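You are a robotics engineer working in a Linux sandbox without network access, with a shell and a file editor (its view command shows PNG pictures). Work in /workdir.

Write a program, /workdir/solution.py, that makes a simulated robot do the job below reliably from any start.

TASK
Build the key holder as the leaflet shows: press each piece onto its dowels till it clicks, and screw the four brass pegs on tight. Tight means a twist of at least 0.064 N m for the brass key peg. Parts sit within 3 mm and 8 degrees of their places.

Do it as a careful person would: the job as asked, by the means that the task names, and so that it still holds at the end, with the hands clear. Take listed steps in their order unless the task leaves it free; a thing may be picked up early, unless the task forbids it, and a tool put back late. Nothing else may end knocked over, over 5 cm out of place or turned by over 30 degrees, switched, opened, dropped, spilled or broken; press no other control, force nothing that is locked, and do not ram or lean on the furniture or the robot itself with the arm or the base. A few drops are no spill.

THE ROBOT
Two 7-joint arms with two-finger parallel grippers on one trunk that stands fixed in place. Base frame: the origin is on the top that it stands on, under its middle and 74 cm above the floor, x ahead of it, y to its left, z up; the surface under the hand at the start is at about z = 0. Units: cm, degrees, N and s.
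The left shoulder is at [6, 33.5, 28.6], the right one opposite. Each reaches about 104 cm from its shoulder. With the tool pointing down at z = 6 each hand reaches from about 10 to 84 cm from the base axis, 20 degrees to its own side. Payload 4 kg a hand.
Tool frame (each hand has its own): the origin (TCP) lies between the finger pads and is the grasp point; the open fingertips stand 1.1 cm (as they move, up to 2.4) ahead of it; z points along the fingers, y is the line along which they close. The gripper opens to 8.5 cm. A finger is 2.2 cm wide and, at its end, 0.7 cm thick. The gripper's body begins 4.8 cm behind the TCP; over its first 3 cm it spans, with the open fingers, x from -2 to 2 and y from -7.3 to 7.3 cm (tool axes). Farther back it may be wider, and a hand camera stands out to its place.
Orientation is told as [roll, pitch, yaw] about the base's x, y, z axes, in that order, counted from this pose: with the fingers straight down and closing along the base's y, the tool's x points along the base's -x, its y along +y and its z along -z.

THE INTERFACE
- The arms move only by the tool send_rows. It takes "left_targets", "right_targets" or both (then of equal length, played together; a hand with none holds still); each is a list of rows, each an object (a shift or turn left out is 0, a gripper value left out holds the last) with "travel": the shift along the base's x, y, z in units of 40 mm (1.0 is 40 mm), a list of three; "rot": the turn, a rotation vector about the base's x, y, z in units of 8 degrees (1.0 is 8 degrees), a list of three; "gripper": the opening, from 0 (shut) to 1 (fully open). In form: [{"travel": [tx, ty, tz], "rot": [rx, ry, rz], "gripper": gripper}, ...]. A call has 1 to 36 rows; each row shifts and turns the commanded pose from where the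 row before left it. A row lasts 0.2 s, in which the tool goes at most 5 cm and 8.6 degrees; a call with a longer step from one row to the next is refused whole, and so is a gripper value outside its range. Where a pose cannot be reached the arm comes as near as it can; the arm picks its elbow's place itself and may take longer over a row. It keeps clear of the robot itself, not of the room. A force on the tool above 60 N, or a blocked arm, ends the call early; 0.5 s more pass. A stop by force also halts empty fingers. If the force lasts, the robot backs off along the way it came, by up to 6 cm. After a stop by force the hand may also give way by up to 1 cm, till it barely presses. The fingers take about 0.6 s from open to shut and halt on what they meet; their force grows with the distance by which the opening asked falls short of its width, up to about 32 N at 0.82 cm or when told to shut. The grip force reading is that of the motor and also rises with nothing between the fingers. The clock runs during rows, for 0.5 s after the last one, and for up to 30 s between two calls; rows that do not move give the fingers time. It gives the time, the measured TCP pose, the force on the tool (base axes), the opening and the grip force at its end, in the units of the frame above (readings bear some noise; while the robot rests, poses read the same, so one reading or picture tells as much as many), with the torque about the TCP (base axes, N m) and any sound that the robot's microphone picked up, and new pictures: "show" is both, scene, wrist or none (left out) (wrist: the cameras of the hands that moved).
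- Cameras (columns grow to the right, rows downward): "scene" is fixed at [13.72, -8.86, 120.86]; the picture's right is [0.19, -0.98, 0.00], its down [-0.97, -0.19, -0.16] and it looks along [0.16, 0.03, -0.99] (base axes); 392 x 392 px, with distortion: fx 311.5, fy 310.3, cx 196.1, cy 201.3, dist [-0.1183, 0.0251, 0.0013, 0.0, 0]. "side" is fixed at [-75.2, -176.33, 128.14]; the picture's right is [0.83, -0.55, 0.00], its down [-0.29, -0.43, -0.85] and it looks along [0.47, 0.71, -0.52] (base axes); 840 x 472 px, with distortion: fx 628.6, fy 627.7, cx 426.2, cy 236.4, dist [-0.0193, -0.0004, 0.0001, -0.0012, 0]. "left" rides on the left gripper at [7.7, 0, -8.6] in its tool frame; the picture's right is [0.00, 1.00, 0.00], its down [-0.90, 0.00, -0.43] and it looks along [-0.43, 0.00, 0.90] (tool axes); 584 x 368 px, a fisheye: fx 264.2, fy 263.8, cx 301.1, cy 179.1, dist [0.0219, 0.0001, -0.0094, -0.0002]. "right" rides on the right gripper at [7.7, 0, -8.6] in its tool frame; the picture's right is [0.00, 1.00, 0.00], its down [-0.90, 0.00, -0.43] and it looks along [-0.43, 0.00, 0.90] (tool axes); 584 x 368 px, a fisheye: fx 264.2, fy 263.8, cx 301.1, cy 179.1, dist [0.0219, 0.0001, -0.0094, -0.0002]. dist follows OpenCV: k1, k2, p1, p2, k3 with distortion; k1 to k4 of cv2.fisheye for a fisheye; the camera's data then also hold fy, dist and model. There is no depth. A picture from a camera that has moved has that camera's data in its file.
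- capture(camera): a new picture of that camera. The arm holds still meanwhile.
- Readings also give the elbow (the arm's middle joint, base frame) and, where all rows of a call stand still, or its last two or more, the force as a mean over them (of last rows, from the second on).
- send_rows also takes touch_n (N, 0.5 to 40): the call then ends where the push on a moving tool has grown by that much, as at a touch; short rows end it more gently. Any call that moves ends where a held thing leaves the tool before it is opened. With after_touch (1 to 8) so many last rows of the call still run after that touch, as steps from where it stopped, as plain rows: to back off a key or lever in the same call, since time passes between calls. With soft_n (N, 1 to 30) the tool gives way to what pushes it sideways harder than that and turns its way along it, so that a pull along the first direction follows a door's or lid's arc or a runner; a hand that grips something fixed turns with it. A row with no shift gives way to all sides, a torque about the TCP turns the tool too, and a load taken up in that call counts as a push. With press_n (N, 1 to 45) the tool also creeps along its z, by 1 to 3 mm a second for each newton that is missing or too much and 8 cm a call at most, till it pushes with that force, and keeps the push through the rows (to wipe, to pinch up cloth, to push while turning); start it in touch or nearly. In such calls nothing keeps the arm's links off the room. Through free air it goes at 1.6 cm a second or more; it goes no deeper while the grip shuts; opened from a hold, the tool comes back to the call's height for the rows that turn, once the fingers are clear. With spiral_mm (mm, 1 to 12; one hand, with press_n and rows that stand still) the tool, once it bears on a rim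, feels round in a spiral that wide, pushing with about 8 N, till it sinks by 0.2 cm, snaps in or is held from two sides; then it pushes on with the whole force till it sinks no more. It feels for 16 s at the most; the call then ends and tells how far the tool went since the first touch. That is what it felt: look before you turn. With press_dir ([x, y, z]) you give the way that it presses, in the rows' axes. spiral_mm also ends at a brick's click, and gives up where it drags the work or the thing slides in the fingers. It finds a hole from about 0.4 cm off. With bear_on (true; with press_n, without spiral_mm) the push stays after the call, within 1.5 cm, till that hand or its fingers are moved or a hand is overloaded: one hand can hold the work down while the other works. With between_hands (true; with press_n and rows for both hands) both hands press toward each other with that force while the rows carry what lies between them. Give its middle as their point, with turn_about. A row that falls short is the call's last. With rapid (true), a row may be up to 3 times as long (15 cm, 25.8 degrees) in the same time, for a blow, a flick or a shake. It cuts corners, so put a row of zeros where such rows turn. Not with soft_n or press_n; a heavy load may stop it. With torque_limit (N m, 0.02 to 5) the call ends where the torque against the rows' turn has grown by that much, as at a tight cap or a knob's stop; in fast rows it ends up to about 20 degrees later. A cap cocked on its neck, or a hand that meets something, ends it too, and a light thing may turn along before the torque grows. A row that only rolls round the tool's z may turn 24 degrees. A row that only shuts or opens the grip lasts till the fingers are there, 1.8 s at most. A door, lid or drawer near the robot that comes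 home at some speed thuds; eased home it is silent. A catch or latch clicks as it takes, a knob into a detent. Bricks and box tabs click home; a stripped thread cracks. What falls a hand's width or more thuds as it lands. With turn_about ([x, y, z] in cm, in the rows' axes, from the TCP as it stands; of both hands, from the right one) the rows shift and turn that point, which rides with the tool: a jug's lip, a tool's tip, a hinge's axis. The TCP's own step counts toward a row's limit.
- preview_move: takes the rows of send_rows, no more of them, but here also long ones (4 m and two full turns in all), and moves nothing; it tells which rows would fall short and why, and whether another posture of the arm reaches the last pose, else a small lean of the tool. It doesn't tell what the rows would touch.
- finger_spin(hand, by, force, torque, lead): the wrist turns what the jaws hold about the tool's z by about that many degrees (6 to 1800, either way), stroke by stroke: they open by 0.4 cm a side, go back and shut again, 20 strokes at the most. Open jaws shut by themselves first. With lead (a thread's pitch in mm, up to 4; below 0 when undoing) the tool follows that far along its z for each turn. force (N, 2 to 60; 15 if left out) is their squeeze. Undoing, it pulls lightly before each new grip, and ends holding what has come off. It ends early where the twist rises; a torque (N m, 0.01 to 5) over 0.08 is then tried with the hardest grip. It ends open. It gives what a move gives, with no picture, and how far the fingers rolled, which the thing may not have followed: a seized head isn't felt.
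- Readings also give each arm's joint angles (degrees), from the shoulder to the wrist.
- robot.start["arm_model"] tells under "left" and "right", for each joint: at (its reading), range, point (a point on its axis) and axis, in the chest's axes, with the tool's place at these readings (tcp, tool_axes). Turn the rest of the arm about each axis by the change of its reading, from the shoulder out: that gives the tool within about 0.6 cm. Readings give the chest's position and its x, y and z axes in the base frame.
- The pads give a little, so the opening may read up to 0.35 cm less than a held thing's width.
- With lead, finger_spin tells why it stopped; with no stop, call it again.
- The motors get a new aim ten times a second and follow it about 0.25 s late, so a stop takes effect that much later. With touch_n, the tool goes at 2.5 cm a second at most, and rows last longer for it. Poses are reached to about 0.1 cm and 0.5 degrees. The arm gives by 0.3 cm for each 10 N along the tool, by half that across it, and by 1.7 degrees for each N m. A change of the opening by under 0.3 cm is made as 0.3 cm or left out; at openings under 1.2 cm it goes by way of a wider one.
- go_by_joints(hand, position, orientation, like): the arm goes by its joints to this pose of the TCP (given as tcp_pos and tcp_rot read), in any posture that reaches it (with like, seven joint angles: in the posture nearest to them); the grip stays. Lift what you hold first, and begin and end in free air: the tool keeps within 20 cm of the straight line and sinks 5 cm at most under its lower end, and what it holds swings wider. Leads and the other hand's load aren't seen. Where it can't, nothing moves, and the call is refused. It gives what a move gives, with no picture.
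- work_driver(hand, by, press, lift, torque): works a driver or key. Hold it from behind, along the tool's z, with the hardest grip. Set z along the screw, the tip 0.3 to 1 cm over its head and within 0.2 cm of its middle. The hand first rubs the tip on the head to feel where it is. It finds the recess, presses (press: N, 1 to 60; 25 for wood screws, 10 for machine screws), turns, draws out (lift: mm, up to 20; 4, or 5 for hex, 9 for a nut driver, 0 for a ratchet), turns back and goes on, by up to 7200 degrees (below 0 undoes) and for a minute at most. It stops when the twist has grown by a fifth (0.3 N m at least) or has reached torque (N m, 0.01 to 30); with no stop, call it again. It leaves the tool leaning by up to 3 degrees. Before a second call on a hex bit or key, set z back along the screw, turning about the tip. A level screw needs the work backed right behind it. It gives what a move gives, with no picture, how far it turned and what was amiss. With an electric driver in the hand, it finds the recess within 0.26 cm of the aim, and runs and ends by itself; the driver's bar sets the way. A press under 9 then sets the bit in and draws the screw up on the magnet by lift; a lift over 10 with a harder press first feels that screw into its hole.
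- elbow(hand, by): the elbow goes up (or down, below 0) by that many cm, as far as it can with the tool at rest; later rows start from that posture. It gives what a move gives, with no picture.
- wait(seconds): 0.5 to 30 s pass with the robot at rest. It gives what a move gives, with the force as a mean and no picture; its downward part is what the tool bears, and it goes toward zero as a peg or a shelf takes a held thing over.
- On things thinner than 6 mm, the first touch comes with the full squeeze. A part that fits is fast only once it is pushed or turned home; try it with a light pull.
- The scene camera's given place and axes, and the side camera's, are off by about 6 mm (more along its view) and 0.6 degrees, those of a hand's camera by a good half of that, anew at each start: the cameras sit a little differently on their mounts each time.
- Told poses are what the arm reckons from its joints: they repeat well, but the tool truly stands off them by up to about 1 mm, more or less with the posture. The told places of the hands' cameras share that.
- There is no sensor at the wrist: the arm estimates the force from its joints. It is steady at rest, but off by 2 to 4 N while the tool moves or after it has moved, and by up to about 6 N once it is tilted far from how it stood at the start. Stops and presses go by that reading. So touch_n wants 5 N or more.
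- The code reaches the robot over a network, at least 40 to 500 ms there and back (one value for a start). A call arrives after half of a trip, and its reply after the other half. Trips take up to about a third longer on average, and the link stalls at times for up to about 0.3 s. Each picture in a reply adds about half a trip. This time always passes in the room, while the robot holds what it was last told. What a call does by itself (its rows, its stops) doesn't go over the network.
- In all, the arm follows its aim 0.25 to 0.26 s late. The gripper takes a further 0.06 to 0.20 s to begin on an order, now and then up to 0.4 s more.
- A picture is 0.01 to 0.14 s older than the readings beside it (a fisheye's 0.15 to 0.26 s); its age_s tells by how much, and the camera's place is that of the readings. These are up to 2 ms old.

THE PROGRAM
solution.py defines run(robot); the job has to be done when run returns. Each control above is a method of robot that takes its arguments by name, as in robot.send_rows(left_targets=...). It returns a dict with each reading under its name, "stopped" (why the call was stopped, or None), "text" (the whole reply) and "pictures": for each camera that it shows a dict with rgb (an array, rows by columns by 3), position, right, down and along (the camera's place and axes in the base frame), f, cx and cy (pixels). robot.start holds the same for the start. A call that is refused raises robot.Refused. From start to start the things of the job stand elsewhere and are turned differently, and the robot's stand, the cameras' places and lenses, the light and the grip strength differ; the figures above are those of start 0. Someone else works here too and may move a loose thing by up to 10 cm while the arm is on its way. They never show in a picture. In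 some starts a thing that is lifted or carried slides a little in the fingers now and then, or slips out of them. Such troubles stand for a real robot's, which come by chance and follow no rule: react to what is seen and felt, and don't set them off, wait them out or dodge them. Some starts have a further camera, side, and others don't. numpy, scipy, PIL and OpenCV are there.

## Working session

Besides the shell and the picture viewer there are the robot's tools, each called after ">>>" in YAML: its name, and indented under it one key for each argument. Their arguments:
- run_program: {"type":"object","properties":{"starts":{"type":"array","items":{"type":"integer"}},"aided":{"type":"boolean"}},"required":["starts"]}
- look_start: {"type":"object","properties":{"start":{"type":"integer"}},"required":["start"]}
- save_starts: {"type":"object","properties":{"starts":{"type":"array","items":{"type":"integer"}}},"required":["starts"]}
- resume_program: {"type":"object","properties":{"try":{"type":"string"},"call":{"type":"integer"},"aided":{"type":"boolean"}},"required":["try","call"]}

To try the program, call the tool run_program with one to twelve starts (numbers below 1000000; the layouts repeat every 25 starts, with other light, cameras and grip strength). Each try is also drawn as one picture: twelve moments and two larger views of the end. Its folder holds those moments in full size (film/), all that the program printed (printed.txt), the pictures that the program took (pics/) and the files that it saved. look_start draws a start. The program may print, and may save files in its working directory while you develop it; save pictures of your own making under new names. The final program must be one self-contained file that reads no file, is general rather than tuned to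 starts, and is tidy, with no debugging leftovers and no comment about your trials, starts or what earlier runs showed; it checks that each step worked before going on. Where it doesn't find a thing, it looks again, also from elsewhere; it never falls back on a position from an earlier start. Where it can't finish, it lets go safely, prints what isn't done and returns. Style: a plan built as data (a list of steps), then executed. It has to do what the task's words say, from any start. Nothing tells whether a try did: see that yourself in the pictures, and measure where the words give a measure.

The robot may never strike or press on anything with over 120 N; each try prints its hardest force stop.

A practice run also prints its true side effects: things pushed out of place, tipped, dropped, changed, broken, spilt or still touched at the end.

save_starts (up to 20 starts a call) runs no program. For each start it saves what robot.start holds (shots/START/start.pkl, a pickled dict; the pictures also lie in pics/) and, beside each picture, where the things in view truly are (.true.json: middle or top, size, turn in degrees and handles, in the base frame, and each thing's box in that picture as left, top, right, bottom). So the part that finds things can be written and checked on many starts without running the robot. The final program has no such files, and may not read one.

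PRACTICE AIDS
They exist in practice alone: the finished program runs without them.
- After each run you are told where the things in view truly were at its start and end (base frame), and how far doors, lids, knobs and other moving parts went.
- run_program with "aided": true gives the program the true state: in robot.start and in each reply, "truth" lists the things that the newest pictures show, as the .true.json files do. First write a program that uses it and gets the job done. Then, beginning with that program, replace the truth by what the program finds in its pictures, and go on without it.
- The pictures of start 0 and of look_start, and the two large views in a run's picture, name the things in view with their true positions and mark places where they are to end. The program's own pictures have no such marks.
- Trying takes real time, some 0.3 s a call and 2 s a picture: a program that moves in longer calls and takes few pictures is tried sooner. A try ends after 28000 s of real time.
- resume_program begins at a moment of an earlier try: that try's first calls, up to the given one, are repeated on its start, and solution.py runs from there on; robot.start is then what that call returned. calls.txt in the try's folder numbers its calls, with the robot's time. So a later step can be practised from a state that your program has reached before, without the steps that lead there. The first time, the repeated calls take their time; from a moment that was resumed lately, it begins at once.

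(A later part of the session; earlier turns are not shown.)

View /workdir/runs/044_start3010/film.png

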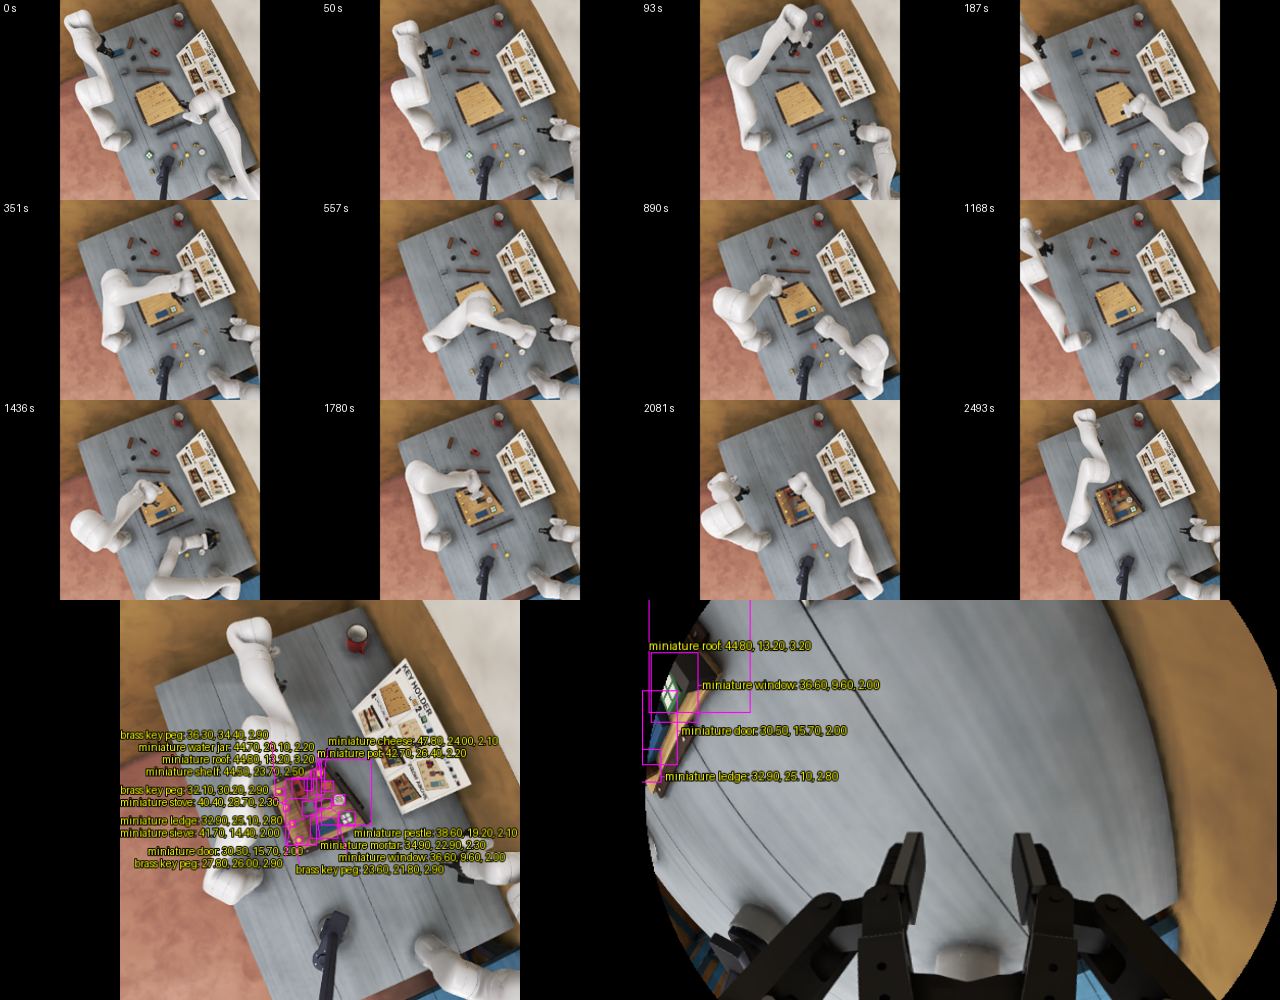

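```bash
cd /workdir; ls runs/044_start3010 runs/044_start3010/film; head -c 1500 runs/044_start3010/calls.txt; grep -c . runs/044_start3010/calls.txt
```

```text
runs/044_start3010:
calls.txt
film
film.png
pics
printed.txt
solution.py

runs/044_start3010/film:
00_0s.png
01_50s.png
02_93s.png
03_187s.png
04_351s.png
05_557s.png
06_890s.png
07_1168s.png
08_1436s.png
09_1780s.png
10_2081s.png
11_2493s.png
1 0.1 s capture
2 0.4 s capture
3 0.7 s capture
4 1.8 s preview_move
5 6.6 s send_rows
6 6.8 s preview_move
7 14.6 s send_rows
8 15.8 s send_rows
9 15.9 s capture
10 16.5 s preview_move
11 20.3 s send_rows
12 20.4 s capture
13 21.1 s preview_move
14 23.9 s send_rows
15 23.9 s capture
16 24.6 s preview_move
17 28.0 s send_rows
18 28.1 s preview_move
19 31.7 s send_rows
20 31.8 s capture
21 32.4 s preview_move
22 35.6 s send_rows
23 35.7 s capture
24 36.3 s preview_move
25 39.5 s send_rows
26 39.6 s capture
27 41.4 s preview_move
28 44.8 s send_rows
29 44.9 s capture
30 45.4 s preview_move
31 49.8 s send_rows
32 49.9 s preview_move
33 56.3 s send_rows
34 56.4 s capture
35 56.9 s preview_move
36 61.7 s send_rows
37 61.8 s capture
38 62.3 s preview_move
39 67.0 s send_rows
40 67.1 s preview_move
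41 71.3 s send_rows
42 71.4 s capture
43 71.8 s preview_move
44 76.6 s send_rows
45 76.7 s capture
46 77.1 s preview_move
47 80.9 s send_rows
48 81.0 s capture
49 81.4 s preview_move
50 86.6 s send_rows
51 86.7 s capture
52 87.0 s preview_move
53 93.5 s send_rows
54 93.5 s capture
55 94.0 s preview_move
56 101.2 s send_rows
57 101.3 s capture
58 131.4 s preview_move
59 136.4 s send_rows
60 136.5 s capture
61 140.5 s send_rows
62 143.6 s send_rows
63 145.3 s send_rows
64 145.4 s preview_move
65 148.6 s send_rows
66 151.4 s send_rows
67 153.8 s send_rows
68 155.2 s send_rows
69 156.8 s send_rows
70 157.5 s preview_move
71 159.3 s send_rows
72 159.4 s capture
73 162.1 s send_rows
74 165.2 s 918
```

>>> run_program:
  starts: [3012,3013,3014,3015,3016,3017,3018,3019,3020,3021,3022,3023]

```text
start 3012: the program ran to its end; ended at 1727 s after 724 calls; force stops 0; side effects: none; picture: runs/045_start3012/film.png
truly, at the start (base frame, cm): miniature ledge middle [26.9, 20.1, 1.6], turned 7.0 degrees; miniature roof middle [35.5, -19.0, 2.0], turned -13.0 degrees; miniature shelf middle [32.3, 28.0, 0.7], turned 167.0 degrees; miniature stove middle [20.0, 40.1, 1.1], turned -90.0 degrees; miniature pot middle [30.1, 37.5, 1.0], turned 131.0 degrees; miniature mortar middle [43.7, 35.9, 1.1], turned -105.0 degrees; miniature pestle middle [53.1, 51.3, 0.9], turned -63.0 degrees; miniature door middle [26.4, 52.8, 0.8], turned -130.0 degrees; miniature window middle [20.8, -40.4, 0.8], turned 126.0 degrees; miniature water jar middle [29.0, -46.5, 1.0], turned -161.0 degrees; miniature cheese middle [21.4, -50.7, 0.9], turned 75.0 degrees; miniature sieve middle [38.3, -33.5, 0.8], turned -15.0 degrees; brass key peg middle [12.8, -22.7, 1.0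], turned 43.0 degrees; brass key peg middle [47.0, -35.5, 1.0], turned 44.0 degrees; brass key peg middle [28.3, -38.4, 1.0], turned -71.0 degrees; brass key peg middle [18.3, -23.8, 1.0], turned -174.0 degrees
truly, at the end (base frame, cm): miniature ledge middle [25.6, 1.0, 2.8], turned -90.0 degrees; miniature roof middle [42.4, 0.9, 3.2], turned 90.0 degrees; miniature shelf middle [34.8, 8.2, 2.5], turned 90.0 degrees; miniature stove middle [28.3, 8.8, 2.3], turned -90.0 degrees; miniature pot middle [31.6, 8.8, 2.2], turned -90.0 degrees; miniature mortar middle [28.5, 0.8, 2.3], turned -90.0 degrees; miniature pestle middle [33.7, 0.8, 2.1], turned -91.0 degrees; miniature door middle [30.5, -7.4, 2.0], turned -90.0 degrees; miniature window middle [39.1, -7.5, 2.0], turned -90.0 degrees; miniature water jar middle [37.5, 5.7, 2.2], turned -90.0 degrees; miniature cheese middle [36.9, 10.7, 2.1], turned 117.0 degrees; miniature sieve middle [39.3, -0.5, 2.0], turned -2.0 degrees; brass key peg middle [21.4, 10.0, 2.9], turned -124.0 degrees; brass key peg middle [21.3, -8.0, 2.9], turned -137.0 degrees; brass key peg middle [21.3, -2.0, 2.9], turned -158.0 degrees; brass key peg middle [21.4, 4.0, 2.9], turned -99.0 degrees
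Looking from elsewhere: the right hand finds no free way.
The key holder is built.

start 3013: the program ran to its end; ended at 1713 s after 754 calls; force stops 0; side effects: none; picture: runs/045_start3013/film.png
truly, at the start (base frame, cm): miniature ledge middle [22.6, 59.9, 0.7], turned 159.0 degrees; miniature roof middle [30.5, -14.0, 2.0], turned -14.0 degrees; miniature shelf middle [19.0, 34.7, 0.7], turned -87.0 degrees; miniature stove middle [45.2, 53.5, 1.1], turned -153.0 degrees; miniature pot middle [45.5, 20.0, 1.0], turned -26.0 degrees; miniature mortar middle [29.3, 48.8, 1.1], turned -113.0 degrees; miniature pestle middle [42.1, 39.6, 0.9], turned -6.0 degrees; miniature door middle [32.9, 37.8, 0.8], turned -109.0 degrees; miniature window middle [51.2, -21.2, 0.8], turned -145.0 degrees; miniature water jar middle [31.8, -34.7, 1.0], turned 117.0 degrees; miniature cheese middle [45.8, -27.3, 0.9], turned -6.0 degrees; miniature sieve middle [38.5, -27.5, 0.8], turned 78.0 degrees; brass key peg middle [12.6, -21.6, 1.0], turned -24.0 degrees; brass key peg middle [27.8, -24.5, 1.0], turned 72.0 degrees; brass key peg middle [18.6, -32.5, 1.0], turned -111.0 degrees; brass key peg middle [4.3, -14.3, 1.0], turned 118.0 degrees
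truly, at the end (base frame, cm): miniature ledge middle [20.5, 6.0, 2.8], turned -90.0 degrees; miniature roof middle [37.3, 5.9, 3.2], turned 90.0 degrees; miniature shelf middle [29.7, 13.1, 2.5], turned 89.0 degrees; miniature stove middle [23.2, 13.7, 2.3], turned -90.0 degrees; miniature pot middle [26.5, 13.7, 2.2], turned -91.0 degrees; miniature mortar middle [23.5, 5.7, 2.3], turned -90.0 degrees; miniature pestle middle [28.7, 5.7, 2.1], turned -91.0 degrees; miniature door middle [25.5, -2.5, 2.0], turned -90.0 degrees; miniature window middle [34.1, -2.5, 2.0], turned -90.0 degrees; miniature water jar middle [32.4, 10.7, 2.2], turned -90.0 degrees; miniature cheese middle [31.8, 15.7, 2.1], turned -9.0 degrees; miniature sieve middle [34.3, 4.5, 2.0], turned 89.0 degrees; brass key peg middle [16.3, 9.0, 2.9], turned -79.0 degrees; brass key peg middle [16.3, 3.0, 2.9], turned -92.0 degrees; brass key peg middle [16.3, -3.0, 2.9], turned -120.0 degrees; brass key peg middle [16.3, 15.0, 2.9], turned -122.0 degrees
Looking from elsewhere: the left hand finds no free way.
Looking from elsewhere: the right hand finds no free way.
The key holder is built.

start 3014: the program ran to its end; ended at 2039 s after 846 calls; force stops 0; side effects: none; picture: runs/045_start3014/film.png
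truly, at the start (base frame, cm): miniature ledge middle [38.9, 20.8, 1.6], turned 12.0 degrees; miniature roof middle [35.5, -19.0, 2.0], turned -13.0 degrees; miniature shelf middle [18.7, 36.2, 0.7], turned 148.0 degrees; miniature stove middle [49.3, 37.9, 1.1], turned -109.0 degrees; miniature pot middle [25.1, 47.0, 1.0], turned -8.0 degrees; miniature mortar middle [40.5, 29.4, 1.1], turned -114.0 degrees; miniature pestle middle [12.3, 18.5, 0.9], turned 114.0 degrees; miniature door middle [59.6, 37.1, 0.8], turned -28.0 degrees; miniature window middle [40.9, -41.5, 0.8], turned 94.0 degrees; miniature water jar middle [25.0, -41.4, 1.0], turned 48.0 degrees; miniature cheese middle [49.6, -34.5, 0.9], turned 177.0 degrees; miniature sieve middle [34.0, -44.6, 0.8], turned 14.0 degrees; brass key peg middle [53.1, -28.7, 1.0], turned -156.0 degrees; brass key peg middle [45.8, -28.8, 1.0], turned 168.0 degrees; brass key peg middle [40.6, -31.1, 1.0], turned 179.0 degrees; brass key peg middle [22.2, -30.6, 1.0], turned -4.0 degrees
truly, at the end (base frame, cm): miniature ledge middle [25.5, 1.0, 2.8], turned 90.0 degrees; miniature roof middle [42.3, 1.0, 3.2], turned 90.0 degrees; miniature shelf middle [34.7, 8.2, 2.5], turned 90.0 degrees; miniature stove middle [28.2, 8.8, 2.3], turned -90.0 degrees; miniature pot middle [31.5, 8.8, 2.2], turned -91.0 degrees; miniature mortar middle [28.5, 0.8, 2.3], turned -89.0 degrees; miniature pestle middle [33.7, 0.8, 2.1], turned -90.0 degrees; miniature door middle [30.4, -7.4, 2.0], turned -90.0 degrees; miniature window middle [39.0, -7.4, 2.0], turned 90.0 degrees; miniature water jar middle [37.4, 5.8, 2.2], turned -93.0 degrees; miniature cheese middle [36.8, 10.8, 2.1], turned 180.0 degrees; miniature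 sieve middle [39.3, -0.4, 2.0], turned 90.0 degrees; brass key peg middle [21.2, -8.0, 2.9], turned -124.0 degrees; brass key peg middle [21.3, -2.0, 2.9], turned -164.0 degrees; brass key peg middle [21.3, 4.0, 2.9], turned -103.0 degrees; brass key peg middle [21.3, 10.0, 2.9], turned 19.0 degrees
Trying again, as the brass peg slipped out of the fingers.
Trying again, as the brass peg slipped out of the fingers.
Trying again, as the mortar does not sit in the fingers as it was taken.
Trying again, as the mortar slipped out of the fingers.
The mortar is not where it was.
Trying again, as the mortar slipped out of the fingers.
Trying again, as the mortar does not sit in the fingers as it was taken.
The key holder is built.

start 3015: the program ran to its end; ended at 1772 s after 741 calls; force stops 0; side effects: none; picture: runs/045_start3015/film.png
truly, at the start (base frame, cm): miniature ledge middle [34.9, 20.4, 1.6], turned 0.0 degrees; miniature roof middle [35.5, -19.0, 2.0], turned -14.0 degrees; miniature shelf middle [19.4, 36.5, 0.7], turned 96.0 degrees; miniature stove middle [57.0, 34.4, 1.1], turned -1.0 degrees; miniature pot middle [54.9, 42.1, 1.0], turned -167.0 degrees; miniature mortar middle [34.2, 38.2, 1.1], turned -81.0 degrees; miniature pestle middle [29.0, 45.0, 0.9], turned 7.0 degrees; miniature door middle [36.5, 29.6, 0.8], turned -78.0 degrees; miniature window middle [15.9, -49.7, 0.8], turned 140.0 degrees; miniature water jar middle [44.1, -53.1, 1.0], turned 94.0 degrees; miniature cheese middle [18.7, -24.7, 0.9], turned -168.0 degrees; miniature sieve middle [48.9, -42.7, 0.8], turned -85.0 degrees; brass key peg middle [16.8, -37.3, 1.0], turned 80.0 degrees; brass key peg middle [30.9, -38.1, 1.0], turned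 34.0 degrees; brass key peg middle [40.2, -34.3, 1.0], turned 88.0 degrees; brass key peg middle [38.0, -43.0, 1.0], turned 15.0 degrees
truly, at the end (base frame, cm): miniature ledge middle [25.5, 1.0, 2.8], turned 90.0 degrees; miniature roof middle [42.3, 0.9, 3.2], turned 90.0 degrees; miniature shelf middle [34.8, 8.2, 2.5], turned -90.0 degrees; miniature stove middle [28.3, 8.8, 2.3], turned -90.0 degrees; miniature pot middle [31.6, 8.8, 2.2], turned -90.0 degrees; miniature mortar middle [28.5, 0.8, 2.3], turned -91.0 degrees; miniature pestle middle [33.7, 0.8, 2.1], turned -90.0 degrees; miniature door middle [30.5, -7.4, 2.0], turned -90.0 degrees; miniature window middle [39.1, -7.4, 2.0], turned -90.0 degrees; miniature water jar middle [37.5, 5.8, 2.2], turned -89.0 degrees; miniature cheese middle [36.9, 10.8, 2.1], turned -146.0 degrees; miniature sieve middle [39.3, -0.4, 2.0], turned -1.0 degrees; brass key peg middle [21.4, 10.0, 2.9], turned -142.0 degrees; brass key peg middle [21.3, -2.0, 2.9], turned -153.0 degrees; brass key peg middle [21.4, 4.0, 2.9], turned -101.0 degrees; brass key peg middle [21.3, -8.0, 2.9], turned -93.0 degrees
The key holder is built.

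start 3016: the program ran to its end; ended at 1692 s after 728 calls; force stops 0; side effects: none; picture: runs/045_start3016/film.png
truly, at the start (base frame, cm): miniature ledge middle [29.1, 14.3, 1.6], turned 8.0 degrees; miniature roof middle [35.5, -24.0, 2.0], turned -14.0 degrees; miniature shelf middle [51.8, 26.9, 0.7], turned 105.0 degrees; miniature stove middle [37.8, 39.7, 1.1], turned 20.0 degrees; miniature pot middle [28.6, 27.1, 1.0], turned -163.0 degrees; miniature mortar middle [27.1, 45.4, 1.1], turned -32.0 degrees; miniature pestle middle [25.7, 36.3, 0.9], turned 65.0 degrees; miniature door middle [37.3, 49.6, 0.8], turned -116.0 degrees; miniature window middle [32.9, -57.5, 0.8], turned -173.0 degrees; miniature water jar middle [56.6, -44.4, 1.0], turned -125.0 degrees; miniature cheese middle [27.1, -39.1, 0.9], turned 0.0 degrees; miniature sieve middle [62.6, -34.6, 0.8], turned 44.0 degrees; brass key peg middle [16.5, -52.6, 1.0], turned -157.0 degrees; brass key peg middle [21.7, -41.6, 1.0], turned -55.0 degrees; brass key peg middle [41.9, -38.6, 1.0], turned 180.0 degrees; brass key peg middle [36.3, -48.8, 1.0], turned -87.0 degrees
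truly, at the end (base frame, cm): miniature ledge middle [25.5, -4.0, 2.8], turned 90.0 degrees; miniature roof middle [42.3, -4.0, 3.2], turned 90.0 degrees; miniature shelf middle [34.7, 3.2, 2.5], turned 89.0 degrees; miniature stove middle [28.2, 3.8, 2.3], turned -90.0 degrees; miniature pot middle [31.5, 3.8, 2.2], turned -91.0 degrees; miniature mortar middle [28.5, -4.2, 2.3], turned -90.0 degrees; miniature pestle middle [33.7, -4.2, 2.1], turned 90.0 degrees; miniature door middle [30.5, -12.4, 2.0], turned -90.0 degrees; miniature window middle [39.1, -12.4, 2.0], turned -90.0 degrees; miniature water jar middle [37.4, 0.8, 2.2], turned -89.0 degrees; miniature cheese middle [36.8, 5.8, 2.1], turned 15.0 degrees; miniature sieve middle [39.3, -5.4, 2.0], turned 180.0 degrees; brass key peg middle [21.3, -13.0, 2.9], turned -100.0 degrees; brass key peg middle [21.3, 5.0, 2.9], turned -136.0 degrees; brass key peg middle [21.3, -1.0, 2.9], turned -133.0 degrees; brass key peg middle [21.3, -7.0, 2.9], turned -95.0 degrees
Looking from elsewhere: the left hand finds no free way.
Looking from elsewhere: the right hand finds no free way.
Trying again, as the brass peg slipped out of the fingers.
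The key holder is built.

start 3017: the program ran to its end; ended at 1533 s after 679 calls; force stops 0; side effects: none; picture: runs/045_start3017/film.png
truly, at the start (base frame, cm): miniature ledge middle [39.5, 21.5, 1.6], turned -15.0 degrees; miniature roof middle [35.5, -19.0, 2.0], turned -13.0 degrees; miniature shelf middle [38.3, 32.7, 0.7], turned -96.0 degrees; miniature stove middle [29.6, 44.5, 1.1], turned 6.0 degrees; miniature pot middle [20.6, 30.2, 1.0], turned -5.0 degrees; miniature mortar middle [20.8, 49.9, 1.1], turned -179.0 degrees; miniature pestle middle [40.6, 46.6, 0.9], turned 168.0 degrees; miniature door middle [28.3, 32.5, 0.8], turned -169.0 degrees; miniature window middle [49.1, -37.1, 0.8], turned 40.0 degrees; miniature water jar middle [42.6, -39.8, 1.0], turned -169.0 degrees; miniature cheese middle [23.7, -45.8, 0.9], turned -109.0 degrees; miniature sieve middle [12.9, -46.5, 0.8], turned 155.0 degrees; brass key peg middle [37.5, -33.9, 1.0], turned 178.0 degrees; brass key peg middle [13.1, -22.4, 1.0], turned -59.0 degrees; brass key peg middle [64.5, -28.8, 1.0], turned 72.0 degrees; brass key peg middle [28.5, -32.9, 1.0], turned 89.0 degrees
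truly, at the end (base frame, cm): miniature ledge middle [25.5, 1.0, 2.8], turned -90.0 degrees; miniature roof middle [42.3, 1.0, 3.2], turned 90.0 degrees; miniature shelf middle [34.7, 8.2, 2.5], turned 90.0 degrees; miniature stove middle [28.2, 8.8, 2.3], turned -91.0 degrees; miniature pot middle [31.5, 8.8, 2.2], turned -89.0 degrees; miniature mortar middle [28.5, 0.8, 2.3], turned -90.0 degrees; miniature pestle middle [33.7, 0.8, 2.1], turned 90.0 degrees; miniature door middle [30.5, -7.4, 2.0], turned -90.0 degrees; miniature window middle [39.1, -7.4, 2.0], turned 90.0 degrees; miniature water jar middle [37.4, 5.8, 2.2], turned -90.0 degrees; miniature cheese middle [36.8, 10.8, 2.1], turned -77.0 degrees; miniature sieve middle [39.3, -0.4, 2.0], turned -91.0 degrees; brass key peg middle [21.3, -2.0, 2.9], turned -134.0 degrees; brass key peg middle [21.3, 10.0, 2.9], turned -118.0 degrees; brass key peg middle [21.3, -8.0, 2.9], turned -133.0 degrees; brass key peg middle [21.3, 4.0, 2.9], turned -118.0 degrees
The key holder is built.

start 3018: the program ran to its end; ended at 1682 s after 760 calls; force stops 0; side effects: none; picture: runs/045_start3018/film.png
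truly, at the start (base frame, cm): miniature ledge middle [35.7, 21.7, 1.6], turned 2.0 degrees; miniature roof middle [35.5, -19.0, 2.0], turned -13.0 degrees; miniature shelf middle [32.3, 32.0, 0.7], turned 76.0 degrees; miniature stove middle [57.9, 44.1, 1.1], turned 145.0 degrees; miniature pot middle [49.3, 32.6, 1.0], turned -17.0 degrees; miniature mortar middle [18.6, 21.9, 1.1], turned 13.0 degrees; miniature pestle middle [39.4, 39.3, 0.9], turned 174.0 degrees; miniature door middle [29.6, 48.2, 0.8], turned 116.0 degrees; miniature window middle [36.5, -39.4, 0.8], turned 20.0 degrees; miniature water jar middle [19.3, -30.5, 1.0], turned 33.0 degrees; miniature cheese middle [28.8, -33.8, 0.9], turned 46.0 degrees; miniature sieve middle [46.7, -32.0, 0.8], turned -160.0 degrees; brass key peg middle [53.5, -30.1, 1.0], turned -52.0 degrees; brass key peg middle [27.4, -46.0, 1.0], turned -20.0 degrees; brass key peg middle [56.1, -41.2, 1.0], turned 146.0 degrees; brass key peg middle [41.4, -47.6, 1.0], turned 77.0 degrees
truly, at the end (base frame, cm): miniature ledge middle [25.5, 1.0, 2.8], turned 90.0 degrees; miniature roof middle [42.3, 1.0, 3.2], turned 90.0 degrees; miniature shelf middle [34.7, 8.2, 2.5], turned -90.0 degrees; miniature stove middle [28.2, 8.8, 2.3], turned -90.0 degrees; miniature pot middle [31.5, 8.8, 2.2], turned -89.0 degrees; miniature mortar middle [28.5, 0.8, 2.3], turned -89.0 degrees; miniature pestle middle [33.7, 0.8, 2.1], turned 90.0 degrees; miniature door middle [30.4, -7.4, 2.0], turned 90.0 degrees; miniature window middle [39.0, -7.4, 2.0], turned 90.0 degrees; miniature water jar middle [37.4, 5.8, 2.2], turned -90.0 degrees; miniature cheese middle [36.8, 10.8, 2.1], turned 54.0 degrees; miniature sieve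 middle [39.3, -0.4, 2.0], turned 179.0 degrees; brass key peg middle [21.3, 10.0, 2.9], turned 59.0 degrees; brass key peg middle [21.3, 4.0, 2.9], turned -140.0 degrees; brass key peg middle [21.2, -8.0, 2.9], turned -118.0 degrees; brass key peg middle [21.3, -2.0, 2.9], turned -133.0 degrees
Trying again, as the fingers did not get the brass peg as meant.
The brass peg is not where it was.
Trying again, as the stove does not sit in the fingers as it was taken.
The key holder is built.

start 3019: the program ran to its end; ended at 2523 s after 1127 calls; force stops 0; side effects: none; picture: runs/045_start3019/film.png
truly, at the start (base frame, cm): miniature ledge middle [29.5, 21.9, 1.6], turned -7.0 degrees; miniature roof middle [35.5, -19.0, 2.0], turned -14.0 degrees; miniature shelf middle [22.1, 32.9, 0.7], turned 115.0 degrees; miniature stove middle [36.0, 45.7, 1.1], turned -103.0 degrees; miniature pot middle [29.4, 30.4, 1.0], turned -56.0 degrees; miniature mortar middle [54.9, 53.0, 1.1], turned 1.0 degrees; miniature pestle middle [48.7, 28.8, 0.9], turned -54.0 degrees; miniature door middle [26.6, 53.1, 0.8], turned 115.0 degrees; miniature window middle [32.5, -47.3, 0.8], turned -105.0 degrees; miniature water jar middle [39.5, -44.7, 1.0], turned -46.0 degrees; miniature cheese middle [18.6, -33.8, 0.9], turned -76.0 degrees; miniature sieve middle [51.9, -30.1, 0.8], turned -83.0 degrees; brass key peg middle [29.0, -53.0, 1.0], turned -176.0 degrees; brass key peg middle [41.5, -30.4, 1.0], turned 177.0 degrees; brass key peg middle [30.2, -37.1, 1.0], turned -85.0 degrees; brass key peg middle [28.9, -30.1, 1.0], turned -41.0 degrees
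truly, at the end (base frame, cm): miniature ledge middle [29.5, 21.9, 1.6], turned -7.0 degrees; miniature roof middle [35.5, -19.0, 2.0], turned -14.0 degrees; miniature shelf middle [22.1, 32.9, 0.7], turned 115.0 degrees; miniature stove middle [36.0, 45.7, 1.1], turned -103.0 degrees; miniature pot middle [31.0, 8.7, 2.7], turned -91.0 degrees; miniature mortar middle [46.5, 15.9, 1.1], turned 134.0 degrees; miniature pestle middle [33.2, 0.7, 2.5], turned 90.0 degrees; miniature door middle [30.0, -7.5, 2.5], turned 90.0 degrees; miniature window middle [38.6, -7.5, 2.2], turned 90.0 degrees; miniature water jar middle [39.5, -44.7, 1.0], turned -46.0 degrees; miniature cheese middle [18.6, -33.8, 0.9], turned -76.0 degrees; miniature sieve middle [38.8, -0.5, 2.2], turned -1.0 degrees; brass key peg middle [20.8, -8.1, 3.8], turned -103.0 degrees; brass key peg middle [20.8, 3.9, 3.8], turned -122.0 degrees; brass key peg middle [20.8, -2.1, 4.1], turned -139.0 degrees; brass key peg middle [20.8, 9.9, 3.8], turned -99.0 degrees
Looking from elsewhere: the left hand finds no free way.
Trying again, as the brass peg slipped out of the fingers.
Trying again, as the brass peg does not sit in the fingers as it was taken.
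Trying again, as the brass peg slipped out of the fingers.
The brass peg is fast on its seat already.
Trying again, as the brass peg does not sit in the fingers as it was taken.
Trying again, as the brass peg does not sit in the fingers as it was taken.
Trying again, as the brass peg does not sit in the fingers as it was taken.
Trying again, as the board is not to be made out.
Trying again, as the board is not to be made out.
Trying again, as the board is not to be made out.
Trying again, as the board is not to be made out.
The mortar is not where it was.
Trying again, as the board is not to be made out.
Trying again, as the board is not to be made out.
Trying again, as the board is not to be made out.
Trying again, as the board is not to be made out.
Trying again, as the board is not to be made out.
Trying again, as the board is not to be made out.
Trying again, as the board is not to be made out.
Trying again, as the board is not to be made out.
Trying again, as the mortar slipped out of the fingers.
Trying again, as the board is not to be made out.
Trying again, as the board is not to be made out.
Trying again, as the mortar slipped out of the fingers.
The mortar is not where it was.
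Trying again, as the mortar slipped out of the fingers.
Trying again, as the board is not to be made out.
Trying again, as the board is not to be made out.
Trying again, as the board is not to be made out.
Trying again, as the board is not to be made out.
Trying again, as the board is not to be made out.
Trying again, as the mortar slipped out of the fingers.
Trying again, as the board is not to be made out.
Trying again, as the mortar slipped out of the fingers.
Stopping, as the mortar could not be fitted.
Not done: mortar (page 3), stove (page 3), roof (page 4), ledge (page 4), shelf (page 4), water jar (page 4), cheese (page 4).

start 3020: the program ran to its end; ended at 1750 s after 727 calls; force stops 0; side effects: none; picture: runs/045_start3020/film.png
truly, at the start (base frame, cm): miniature ledge middle [26.4, 24.1, 1.6], turned -5.0 degrees; miniature roof middle [35.5, -14.0, 2.0], turned -14.0 degrees; miniature shelf middle [51.9, 46.1, 0.7], turned 40.0 degrees; miniature stove middle [35.3, 36.6, 1.1], turned 37.0 degrees; miniature pot middle [25.2, 40.5, 1.0], turned 72.0 degrees; miniature mortar middle [25.6, 30.6, 1.1], turned -158.0 degrees; miniature pestle middle [39.3, 29.8, 0.9], turned 73.0 degrees; miniature door middle [39.0, 46.9, 0.8], turned 164.0 degrees; miniature window middle [58.7, -28.7, 0.8], turned 4.0 degrees; miniature water jar middle [45.9, -34.6, 1.0], turned 175.0 degrees; miniature cheese middle [54.8, -22.9, 0.9], turned -172.0 degrees; miniature sieve middle [24.0, -46.2, 0.8], turned 128.0 degrees; brass key peg middle [29.6, -34.4, 1.0], turned 40.0 degrees; brass key peg middle [40.0, -30.5, 1.0], turned 61.0 degrees; brass key peg middle [40.0, -25.0, 1.0], turned 17.0 degrees; brass key peg middle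 [34.2, -27.3, 1.0], turned 23.0 degrees
truly, at the end (base frame, cm): miniature ledge middle [25.5, 6.0, 2.8], turned -90.0 degrees; miniature roof middle [42.3, 5.9, 3.2], turned 90.0 degrees; miniature shelf middle [34.8, 13.1, 2.5], turned -91.0 degrees; miniature stove middle [28.3, 13.8, 2.3], turned -90.0 degrees; miniature pot middle [31.6, 13.7, 2.2], turned -89.0 degrees; miniature mortar middle [28.5, 5.8, 2.3], turned -90.0 degrees; miniature pestle middle [33.7, 5.7, 2.1], turned 90.0 degrees; miniature door middle [30.5, -2.5, 2.0], turned 90.0 degrees; miniature window middle [39.1, -2.5, 2.0], turned 90.0 degrees; miniature water jar middle [37.4, 10.7, 2.2], turned -89.0 degrees; miniature cheese middle [36.9, 15.7, 2.1], turned 99.0 degrees; miniature sieve middle [39.3, 4.5, 2.0], turned 180.0 degrees; brass key peg middle [21.3, 3.0, 2.9], turned -80.0 degrees; brass key peg middle [21.3, -3.0, 2.9], turned -121.0 degrees; brass key peg middle [21.4, 15.0, 2.9], turned -128.0 degrees; brass key peg middle [21.3, 9.0, 2.9], turned -124.0 degrees
Looking from elsewhere: the right hand finds no free way.
The key holder is built.

start 3021: the program ran to its end; ended at 1993 s after 834 calls; force stops 0; side effects: none; picture: runs/045_start3021/film.png
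truly, at the start (base frame, cm): miniature ledge middle [33.8, 11.6, 1.6], turned 25.0 degrees; miniature roof middle [35.5, -29.0, 2.0], turned -14.0 degrees; miniature shelf middle [61.1, 15.5, 0.7], turned 131.0 degrees; miniature stove middle [44.6, 39.4, 1.1], turned 96.0 degrees; miniature pot middle [18.1, 18.9, 1.0], turned 174.0 degrees; miniature mortar middle [24.0, 32.0, 1.1], turned 49.0 degrees; miniature pestle middle [44.2, 25.3, 0.9], turned -2.0 degrees; miniature door middle [7.3, 14.7, 0.8], turned -45.0 degrees; miniature window middle [54.7, -41.9, 0.8], turned -16.0 degrees; miniature water jar middle [36.9, -44.2, 1.0], turned 103.0 degrees; miniature cheese middle [42.2, -42.1, 0.9], turned -98.0 degrees; miniature sieve middle [38.0, -62.3, 0.8], turned 110.0 degrees; brass key peg middle [30.2, -51.1, 1.0], turned -36.0 degrees; brass key peg middle [13.4, -39.9, 1.0], turned 13.0 degrees; brass key peg middle [22.6, -55.8, 1.0], turned -156.0 degrees; brass key peg middle [43.6, -48.1, 1.0], turned -103.0 degrees
truly, at the end (base frame, cm): miniature ledge middle [25.5, -9.0, 2.8], turned 90.0 degrees; miniature roof middle [42.3, -9.0, 3.2], turned 90.0 degrees; miniature shelf middle [34.7, -1.8, 2.5], turned -90.0 degrees; miniature stove middle [28.2, -1.2, 2.3], turned -91.0 degrees; miniature pot middle [31.5, -1.2, 2.2], turned -90.0 degrees; miniature mortar middle [28.5, -9.2, 2.3], turned -90.0 degrees; miniature pestle middle [33.7, -9.2, 2.1], turned 90.0 degrees; miniature door middle [30.5, -17.4, 2.0], turned -90.0 degrees; miniature window middle [39.1, -17.4, 2.0], turned -89.0 degrees; miniature water jar middle [37.4, -4.2, 2.2], turned -90.0 degrees; miniature cheese middle [36.8, 0.8, 2.1], turned -89.0 degrees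; miniature sieve middle [39.3, -10.4, 2.0], turned 180.0 degrees; brass key peg middle [21.3, -6.0, 2.9], turned -139.0 degrees; brass key peg middle [21.3, 0.0, 2.9], turned -154.0 degrees; brass key peg middle [21.3, -18.0, 2.9], turned -54.0 degrees; brass key peg middle [21.3, -12.0, 2.9], turned -145.0 degrees
Trying again, as the window does not sit in the fingers as it was taken.
Trying again, as the window does not sit in the fingers as it was taken.
Trying again, as the window does not sit in the fingers as it was taken.
Trying again, as the brass peg slipped out of the fingers.
The key holder is built.

start 3022: the program ran to its end; ended at 2327 s after 865 calls; force stops 0; side effects: none; picture: runs/045_start3022/film.png
truly, at the start (base frame, cm): miniature ledge middle [16.1, 13.5, 1.6], turned 0.0 degrees; miniature roof middle [25.5, -24.0, 2.0], turned -14.0 degrees; miniature shelf middle [21.7, 23.7, 0.7], turned -78.0 degrees; miniature stove middle [37.1, 15.2, 1.1], turned -123.0 degrees; miniature pot middle [42.9, 26.9, 1.0], turned -53.0 degrees; miniature mortar middle [39.3, 40.5, 1.1], turned -120.0 degrees; miniature pestle middle [26.9, 23.6, 0.9], turned 9.0 degrees; miniature door middle [6.8, 41.6, 0.8], turned 81.0 degrees; miniature window middle [34.5, -55.9, 0.8], turned 140.0 degrees; miniature water jar middle [46.4, -38.7, 1.0], turned -13.0 degrees; miniature cheese middle [31.9, -44.6, 0.9], turned 106.0 degrees; miniature sieve middle [31.4, -36.3, 0.8], turned 137.0 degrees; brass key peg middle [25.7, -43.3, 1.0], turned 96.0 degrees; brass key peg middle [15.3, -52.9, 1.0], turned -47.0 degrees; brass key peg middle [19.7, -42.5, 1.0], turned 165.0 degrees; brass key peg middle [24.0, -37.6,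 1.0], turned -65.0 degrees
truly, at the end (base frame, cm): miniature ledge middle [15.5, -4.0, 2.8], turned -90.0 degrees; miniature roof middle [32.3, -4.0, 3.2], turned 90.0 degrees; miniature shelf middle [24.6, 3.2, 2.5], turned -90.0 degrees; miniature stove middle [18.1, 3.8, 2.3], turned -90.0 degrees; miniature pot middle [21.5, 3.8, 2.2], turned -88.0 degrees; miniature mortar middle [18.5, -4.2, 2.3], turned -90.0 degrees; miniature pestle middle [23.7, -4.2, 2.1], turned -90.0 degrees; miniature door middle [20.5, -12.4, 2.0], turned -90.0 degrees; miniature window middle [29.1, -12.4, 2.0], turned -90.0 degrees; miniature water jar middle [27.4, 0.8, 2.2], turned -90.0 degrees; miniature cheese middle [26.7, 5.8, 2.1], turned 127.0 degrees; miniature sieve middle [29.3, -5.4, 2.0], turned -179.0 degrees; brass key peg middle [11.3, -7.1, 2.9], turned -101.0 degrees; brass key peg middle [11.3, -13.1, 2.9], turned -157.0 degrees; brass key peg middle [11.3, -1.1, 2.9], turned -60.0 degrees; brass key peg middle [11.2, 4.9, 2.9], turned 173.0 degrees
Looking from elsewhere: the right hand finds no free way.
Looking from elsewhere: the left hand finds no free way.
Trying again, as the left hand did not get there: stopped in row 6 (left hand): the arm was blocked (arm near the robot's body); the commanded pose is now the measured one.
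Trying again, as the ledge does not sit in the fingers as it was taken.
Trying again, as the fingers met something by the ledge.
The ledge is not where it was.
Trying again, as the fingers did not get the ledge as meant.
The ledge is not where it was.
The key holder is built.

start 3023: the program ran to its end; ended at 1750 s after 723 calls; force stops 0; side effects: none; picture: runs/045_start3023/film.png
truly, at the start (base frame, cm): miniature ledge middle [32.0, 47.6, 0.7], turned 89.0 degrees; miniature roof middle [35.5, -19.0, 2.0], turned -14.0 degrees; miniature shelf middle [32.7, 23.1, 0.7], turned 26.0 degrees; miniature stove middle [20.8, 47.8, 1.1], turned 75.0 degrees; miniature pot middle [54.0, 47.5, 1.0], turned -42.0 degrees; miniature mortar middle [21.2, 35.8, 1.1], turned 28.0 degrees; miniature pestle middle [53.7, 35.0, 0.9], turned 106.0 degrees; miniature door middle [46.9, 20.1, 0.8], turned -12.0 degrees; miniature window middle [52.3, -29.8, 0.8], turned -6.0 degrees; miniature water jar middle [38.5, -51.0, 1.0], turned 96.0 degrees; miniature cheese middle [20.6, -37.1, 0.9], turned -124.0 degrees; miniature sieve middle [22.0, -29.6, 0.8], turned 77.0 degrees; brass key peg middle [36.3, -31.0, 1.0], turned -21.0 degrees; brass key peg middle [46.4, -42.0, 1.0], turned -141.0 degrees; brass key peg middle [33.7, -38.5, 1.0], turned -101.0 degrees; brass key peg middle [40.4, -41.2, 1.0], turned -178.0 degrees
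truly, at the end (base frame, cm): miniature ledge middle [25.5, 0.9, 2.8], turned -90.0 degrees; miniature roof middle [42.3, 0.9, 3.2], turned 90.0 degrees; miniature shelf middle [34.7, 8.1, 2.5], turned -90.0 degrees; miniature stove middle [28.2, 8.7, 2.3], turned -91.0 degrees; miniature pot middle [31.5, 8.7, 2.2], turned -90.0 degrees; miniature mortar middle [28.5, 0.7, 2.3], turned -90.0 degrees; miniature pestle middle [33.7, 0.7, 2.1], turned 90.0 degrees; miniature door middle [30.5, -7.5, 2.0], turned -90.0 degrees; miniature window middle [39.1, -7.5, 2.0], turned 90.0 degrees; miniature water jar middle [37.4, 5.7, 2.2], turned -88.0 degrees; miniature cheese middle [36.8, 10.7, 2.1], turned -99.0 degrees; miniature sieve middle [39.3, -0.5, 2.0], turned 90.0 degrees; brass key peg middle [21.3, 9.9, 2.9], turned -140.0 degrees; brass key peg middle [21.3, -8.1, 2.9], turned -129.0 degrees; brass key peg middle [21.3, 3.9, 2.9], turned -107.0 degrees; brass key peg middle [21.3, -2.1, 2.9], turned -133.0 degrees
The key holder is built.
```

View /workdir/runs/045_start3019/film.png

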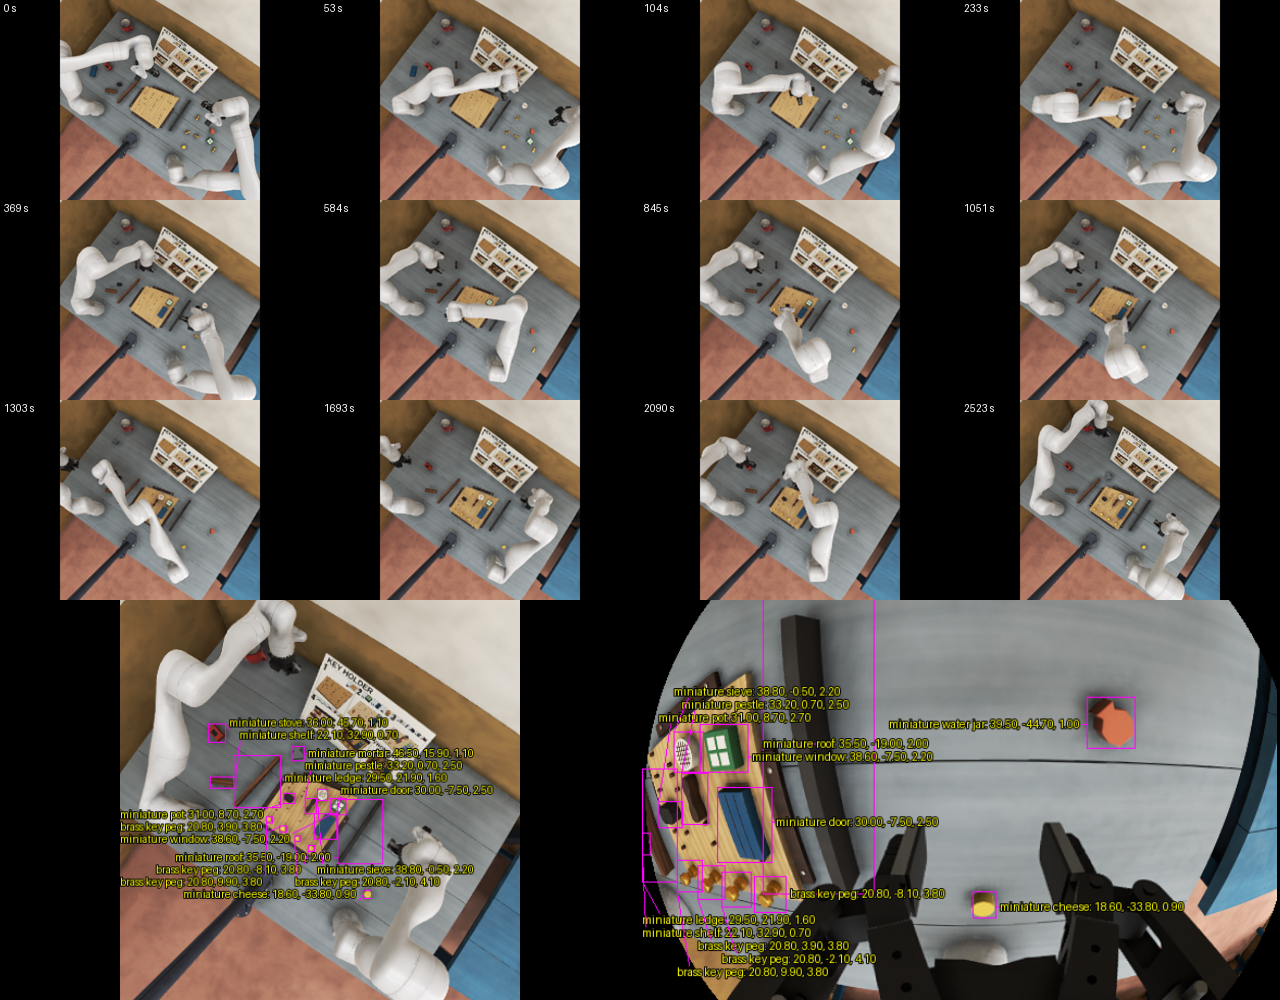

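```bash
cd /workdir; ls runs/045_start3019/pics | head -300 | tr '\n' ' '; echo; awk '{print $1,$2,$4}' runs/045_start3019/calls.txt | grep -v send_rows | grep -v preview | awk '{printf "%s:%s:%s ", $1,$2,substr($3,1,1)}' | cut -c1-5000
```

```text
000_left.json 000_left.png 000_right.json 000_right.png 000_scene.json 000_scene.png 000_side.json 000_side.png 001_scene.json 001_scene.png 002_left.json 002_left.png 003_right.json 003_right.png 006_left.json 006_left.png 010_left.json 010_left.png 014_left.json 014_left.png 020_right.json 020_right.png 023_right.json 023_right.png 027_right.json 027_right.png 030_left.json 030_left.png 039_left.json 039_left.png 045_right.json 045_right.png 052_right.json 052_right.png 058_left.json 058_left.png 062_left.json 062_left.png 069_left.json 069_left.png 075_right.json 075_right.png 079_right.json 079_right.png 082_right.json 082_right.png 086_left.json 086_left.png 090_right.json 090_right.png 1004_right.json 1004_right.png 100_right.json 100_right.png 1013_right.json 1013_right.png 1025_left.json 1025_left.png 1036_left.json 1036_left.png 1046_left.json 1046_left.png 1059_left.json 1059_left.png 1071_right.json 1071_right.png 1080_right.json 1080_right.png 1090_right.json 1090_right.png 1099_right.json 1099_right.png 1109_right.json 1109_right.png 1119_right.json 1119_right.png 1124_left.json 1124_left.png 1129_right.json 1129_right.png 1132_right.json 1132_right.png 1146_right.json 1146_right.png 1161_right.json 1161_right.png 116_right.json 116_right.png 1170_right.json 1170_right.png 1184_left.json 1184_left.png 120_left.json 120_left.png 133_left.json 133_left.png 148_left.json 148_left.png 154_right.json 154_right.png 168_right.json 168_right.png 184_right.json 184_right.png 197_right.json 197_right.png 203_left.json 203_left.png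 216_left.json 216_left.png 226_left.json 226_left.png 261_left.json 261_left.png 264_right.json 264_right.png 282_right.json 282_right.png 290_right.json 290_right.png 321_right.json 321_right.png 324_right.json 324_right.png 338_right.json 338_right.png 347_right.json 347_right.png 354_right.json 354_right.png 357_right.json 357_right.png 361_right.json 361_right.png 367_right.json 367_right.png 370_right.json 370_right.png 374_right.json 374_right.png 377_right.json 377_right.png 384_right.json 384_right.png 396_right.json 396_right.png 406_right.json 406_right.png 411_right.json 411_right.png 421_right.json 421_right.png 429_right.json 429_right.png 434_right.json 434_right.png 445_right.json 445_right.png 453_right.json 453_right.png 458_right.json 458_right.png 469_right.json 469_right.png 477_right.json 477_right.png 482_right.json 482_right.png 494_right.json 494_right.png 517_right.json 517_right.png 520_right.json 520_right.png 523_right.json 523_right.png 532_right.json 532_right.png 546_right.json 546_right.png 549_right.json 549_right.png 552_right.json 552_right.png 555_right.json 555_right.png 558_left.json 558_left.png 571_left.json 571_left.png 581_left.json 581_left.png 590_left.json 590_left.png 604_left.json 604_left.png 610_right.json 610_right.png 618_right.json 618_right.png 632_right.json 632_right.png 635_right.json 635_right.png 638_left.json 638_left.png 648_left.json 648_left.png 659_left.json 659_left.png 667_left.json 667_left.png 677_left.json 677_left.png 689_left.json 689_left.png 699_left.json 699_left.png 711_right.json 711_right.png 714_right.json 714_right.png 722_right.json 722_right.png 732_right.json 732_right.png 745_right.json 745_right.png 757_right.json 757_right.png 767_right.json 767_right.png 775_right.json 775_right.png 786_right.json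 786_right.png 794_right.json 794_right.png 804_right.json 804_right.png 812_right.json 812_right.png 822_right.json 822_right.png 831_right.json 831_right.png 841_right.json 841_right.png 853_right.json 853_right.png 861_right.json 861_right.png 874_left.json 874_left.png 884_left.json 884_left.png 894_left.json 894_left.png 903_left.json 903_left.png 908_right.json 908_right.png 914_left.json 914_left.png 928_left.json 928_left.png 936_left.json 936_left.png 946_left.json 946_left.png 955_left.json 955_left.png 966_left.json 966_left.png 975_left.json 975_left.png 980_right.json 980_right.png 983_right.json 983_right.png 988_left.json 988_left.png 998_left.json 998_left.png 
1:0.1:c 2:0.4:c 3:0.7:c 6:5.0:c 9:8.8:c 12:12.7:c 17:20.4:c 20:24.3:c 23:28.1:c 26:31.7:c 33:46.9:c 38:53.0:c 43:65.0:c 48:70.5:c 51:75.6:c 56:88.1:c 61:97.0:c 64:104.1:c 67:107.0:c 70:113.2:c 73:147.4:c 81:164.4:c 95:181.8:c 99:186.2:c 110:208.0:c 124:224.7:c 129:238.9:c 141:275.7:c 155:310.4:c 163:326.7:w 166:330.9:c 171:350.5:c 183:382.5:c 192:401.0:c 204:422.6:f 206:434.4:f 208:446.1:f 210:457.9:f 212:469.6:f 214:481.5:f 216:493.2:f 218:504.7:f 220:524.2:f 222:525.5:c 225:531.1:c 242:565.5:c 250:582.3:c 259:600.1:f 261:611.8:f 263:623.5:f 265:635.0:f 267:646.7:f 269:658.5:f 271:670.3:f 273:682.1:f 275:701.5:f 277:702.8:c 280:713.8:c 293:747.5:c 301:763.4:c 308:786.2:c 311:789.6:c 315:794.4:c 317:798.3:w 320:802.9:c 323:818.1:c 327:834.9:c 330:838.1:c 336:850.4:c 348:879.3:c 357:896.8:c 362:901.3:c 372:918.5:c 380:934.3:c 385:938.9:c 395:956.8:c 403:972.8:c 408:977.2:c 418:993.5:c 426:1008.3:c 431:1012.8:c 443:1040.5:c 446:1050.9:f 448:1062.7:f 450:1074.2:f 452:1085.7:f 454:1097.4:f 456:1109.1:f 458:1120.9:f 460:1132.3:f 462:1151.6:f 464:1153.0:c 467:1158.7:c 470:1166.1:c 478:1181.2:c 492:1203.0:c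 495:1206.7:c 498:1211.0:c 501:1214.4:c 504:1217.5:c 516:1236.3:c 526:1251.6:c 535:1268.7:c 549:1288.1:c 554:1302.7:c 562:1315.7:c 576:1336.2:c 579:1339.9:c 582:1344.9:c 592:1364.5:c 602:1379.7:c 610:1392.9:c 620:1408.9:c 632:1434.5:c 641:1454.0:c 653:1481.8:c 656:1490.0:c 664:1505.0:c 674:1523.9:c 686:1544.2:c 698:1568.8:c 708:1590.5:c 716:1605.4:c 726:1620.9:c 734:1634.5:c 744:1652.7:c 752:1668.3:c 762:1686.1:c 770:1701.3:c 780:1720.6:c 792:1747.5:c 800:1765.7:c 812:1789.1:c 822:1809.8:c 832:1828.2:c 838:1840.1:w 841:1844.0:c 846:1862.8:c 851:1881.5:c 865:1917.4:c 873:1937.3:c 883:1954.9:c 892:1970.9:c 902:1988.5:c 908:2001.9:w 911:2006.0:c 916:2026.9:c 919:2034.4:c 924:2056.1:c 931:2073.8:w 934:2076.4:c 939:2090.2:c 948:2111.7:c 960:2136.9:c 971:2160.0:c 981:2180.2:c 993:2202.1:c 1005:2230.4:c 1014:2250.0:c 1024:2272.9:c 1033:2289.6:c 1043:2312.4:c 1049:2324.3:w 1052:2329.5:c 1057:2349.1:c 1062:2363.1:c 1065:2381.2:c 1079:2413.3:c 1093:2448.4:c 1102:2472.5:c 1116:2502.0:c 1125:2519.0:w 
```

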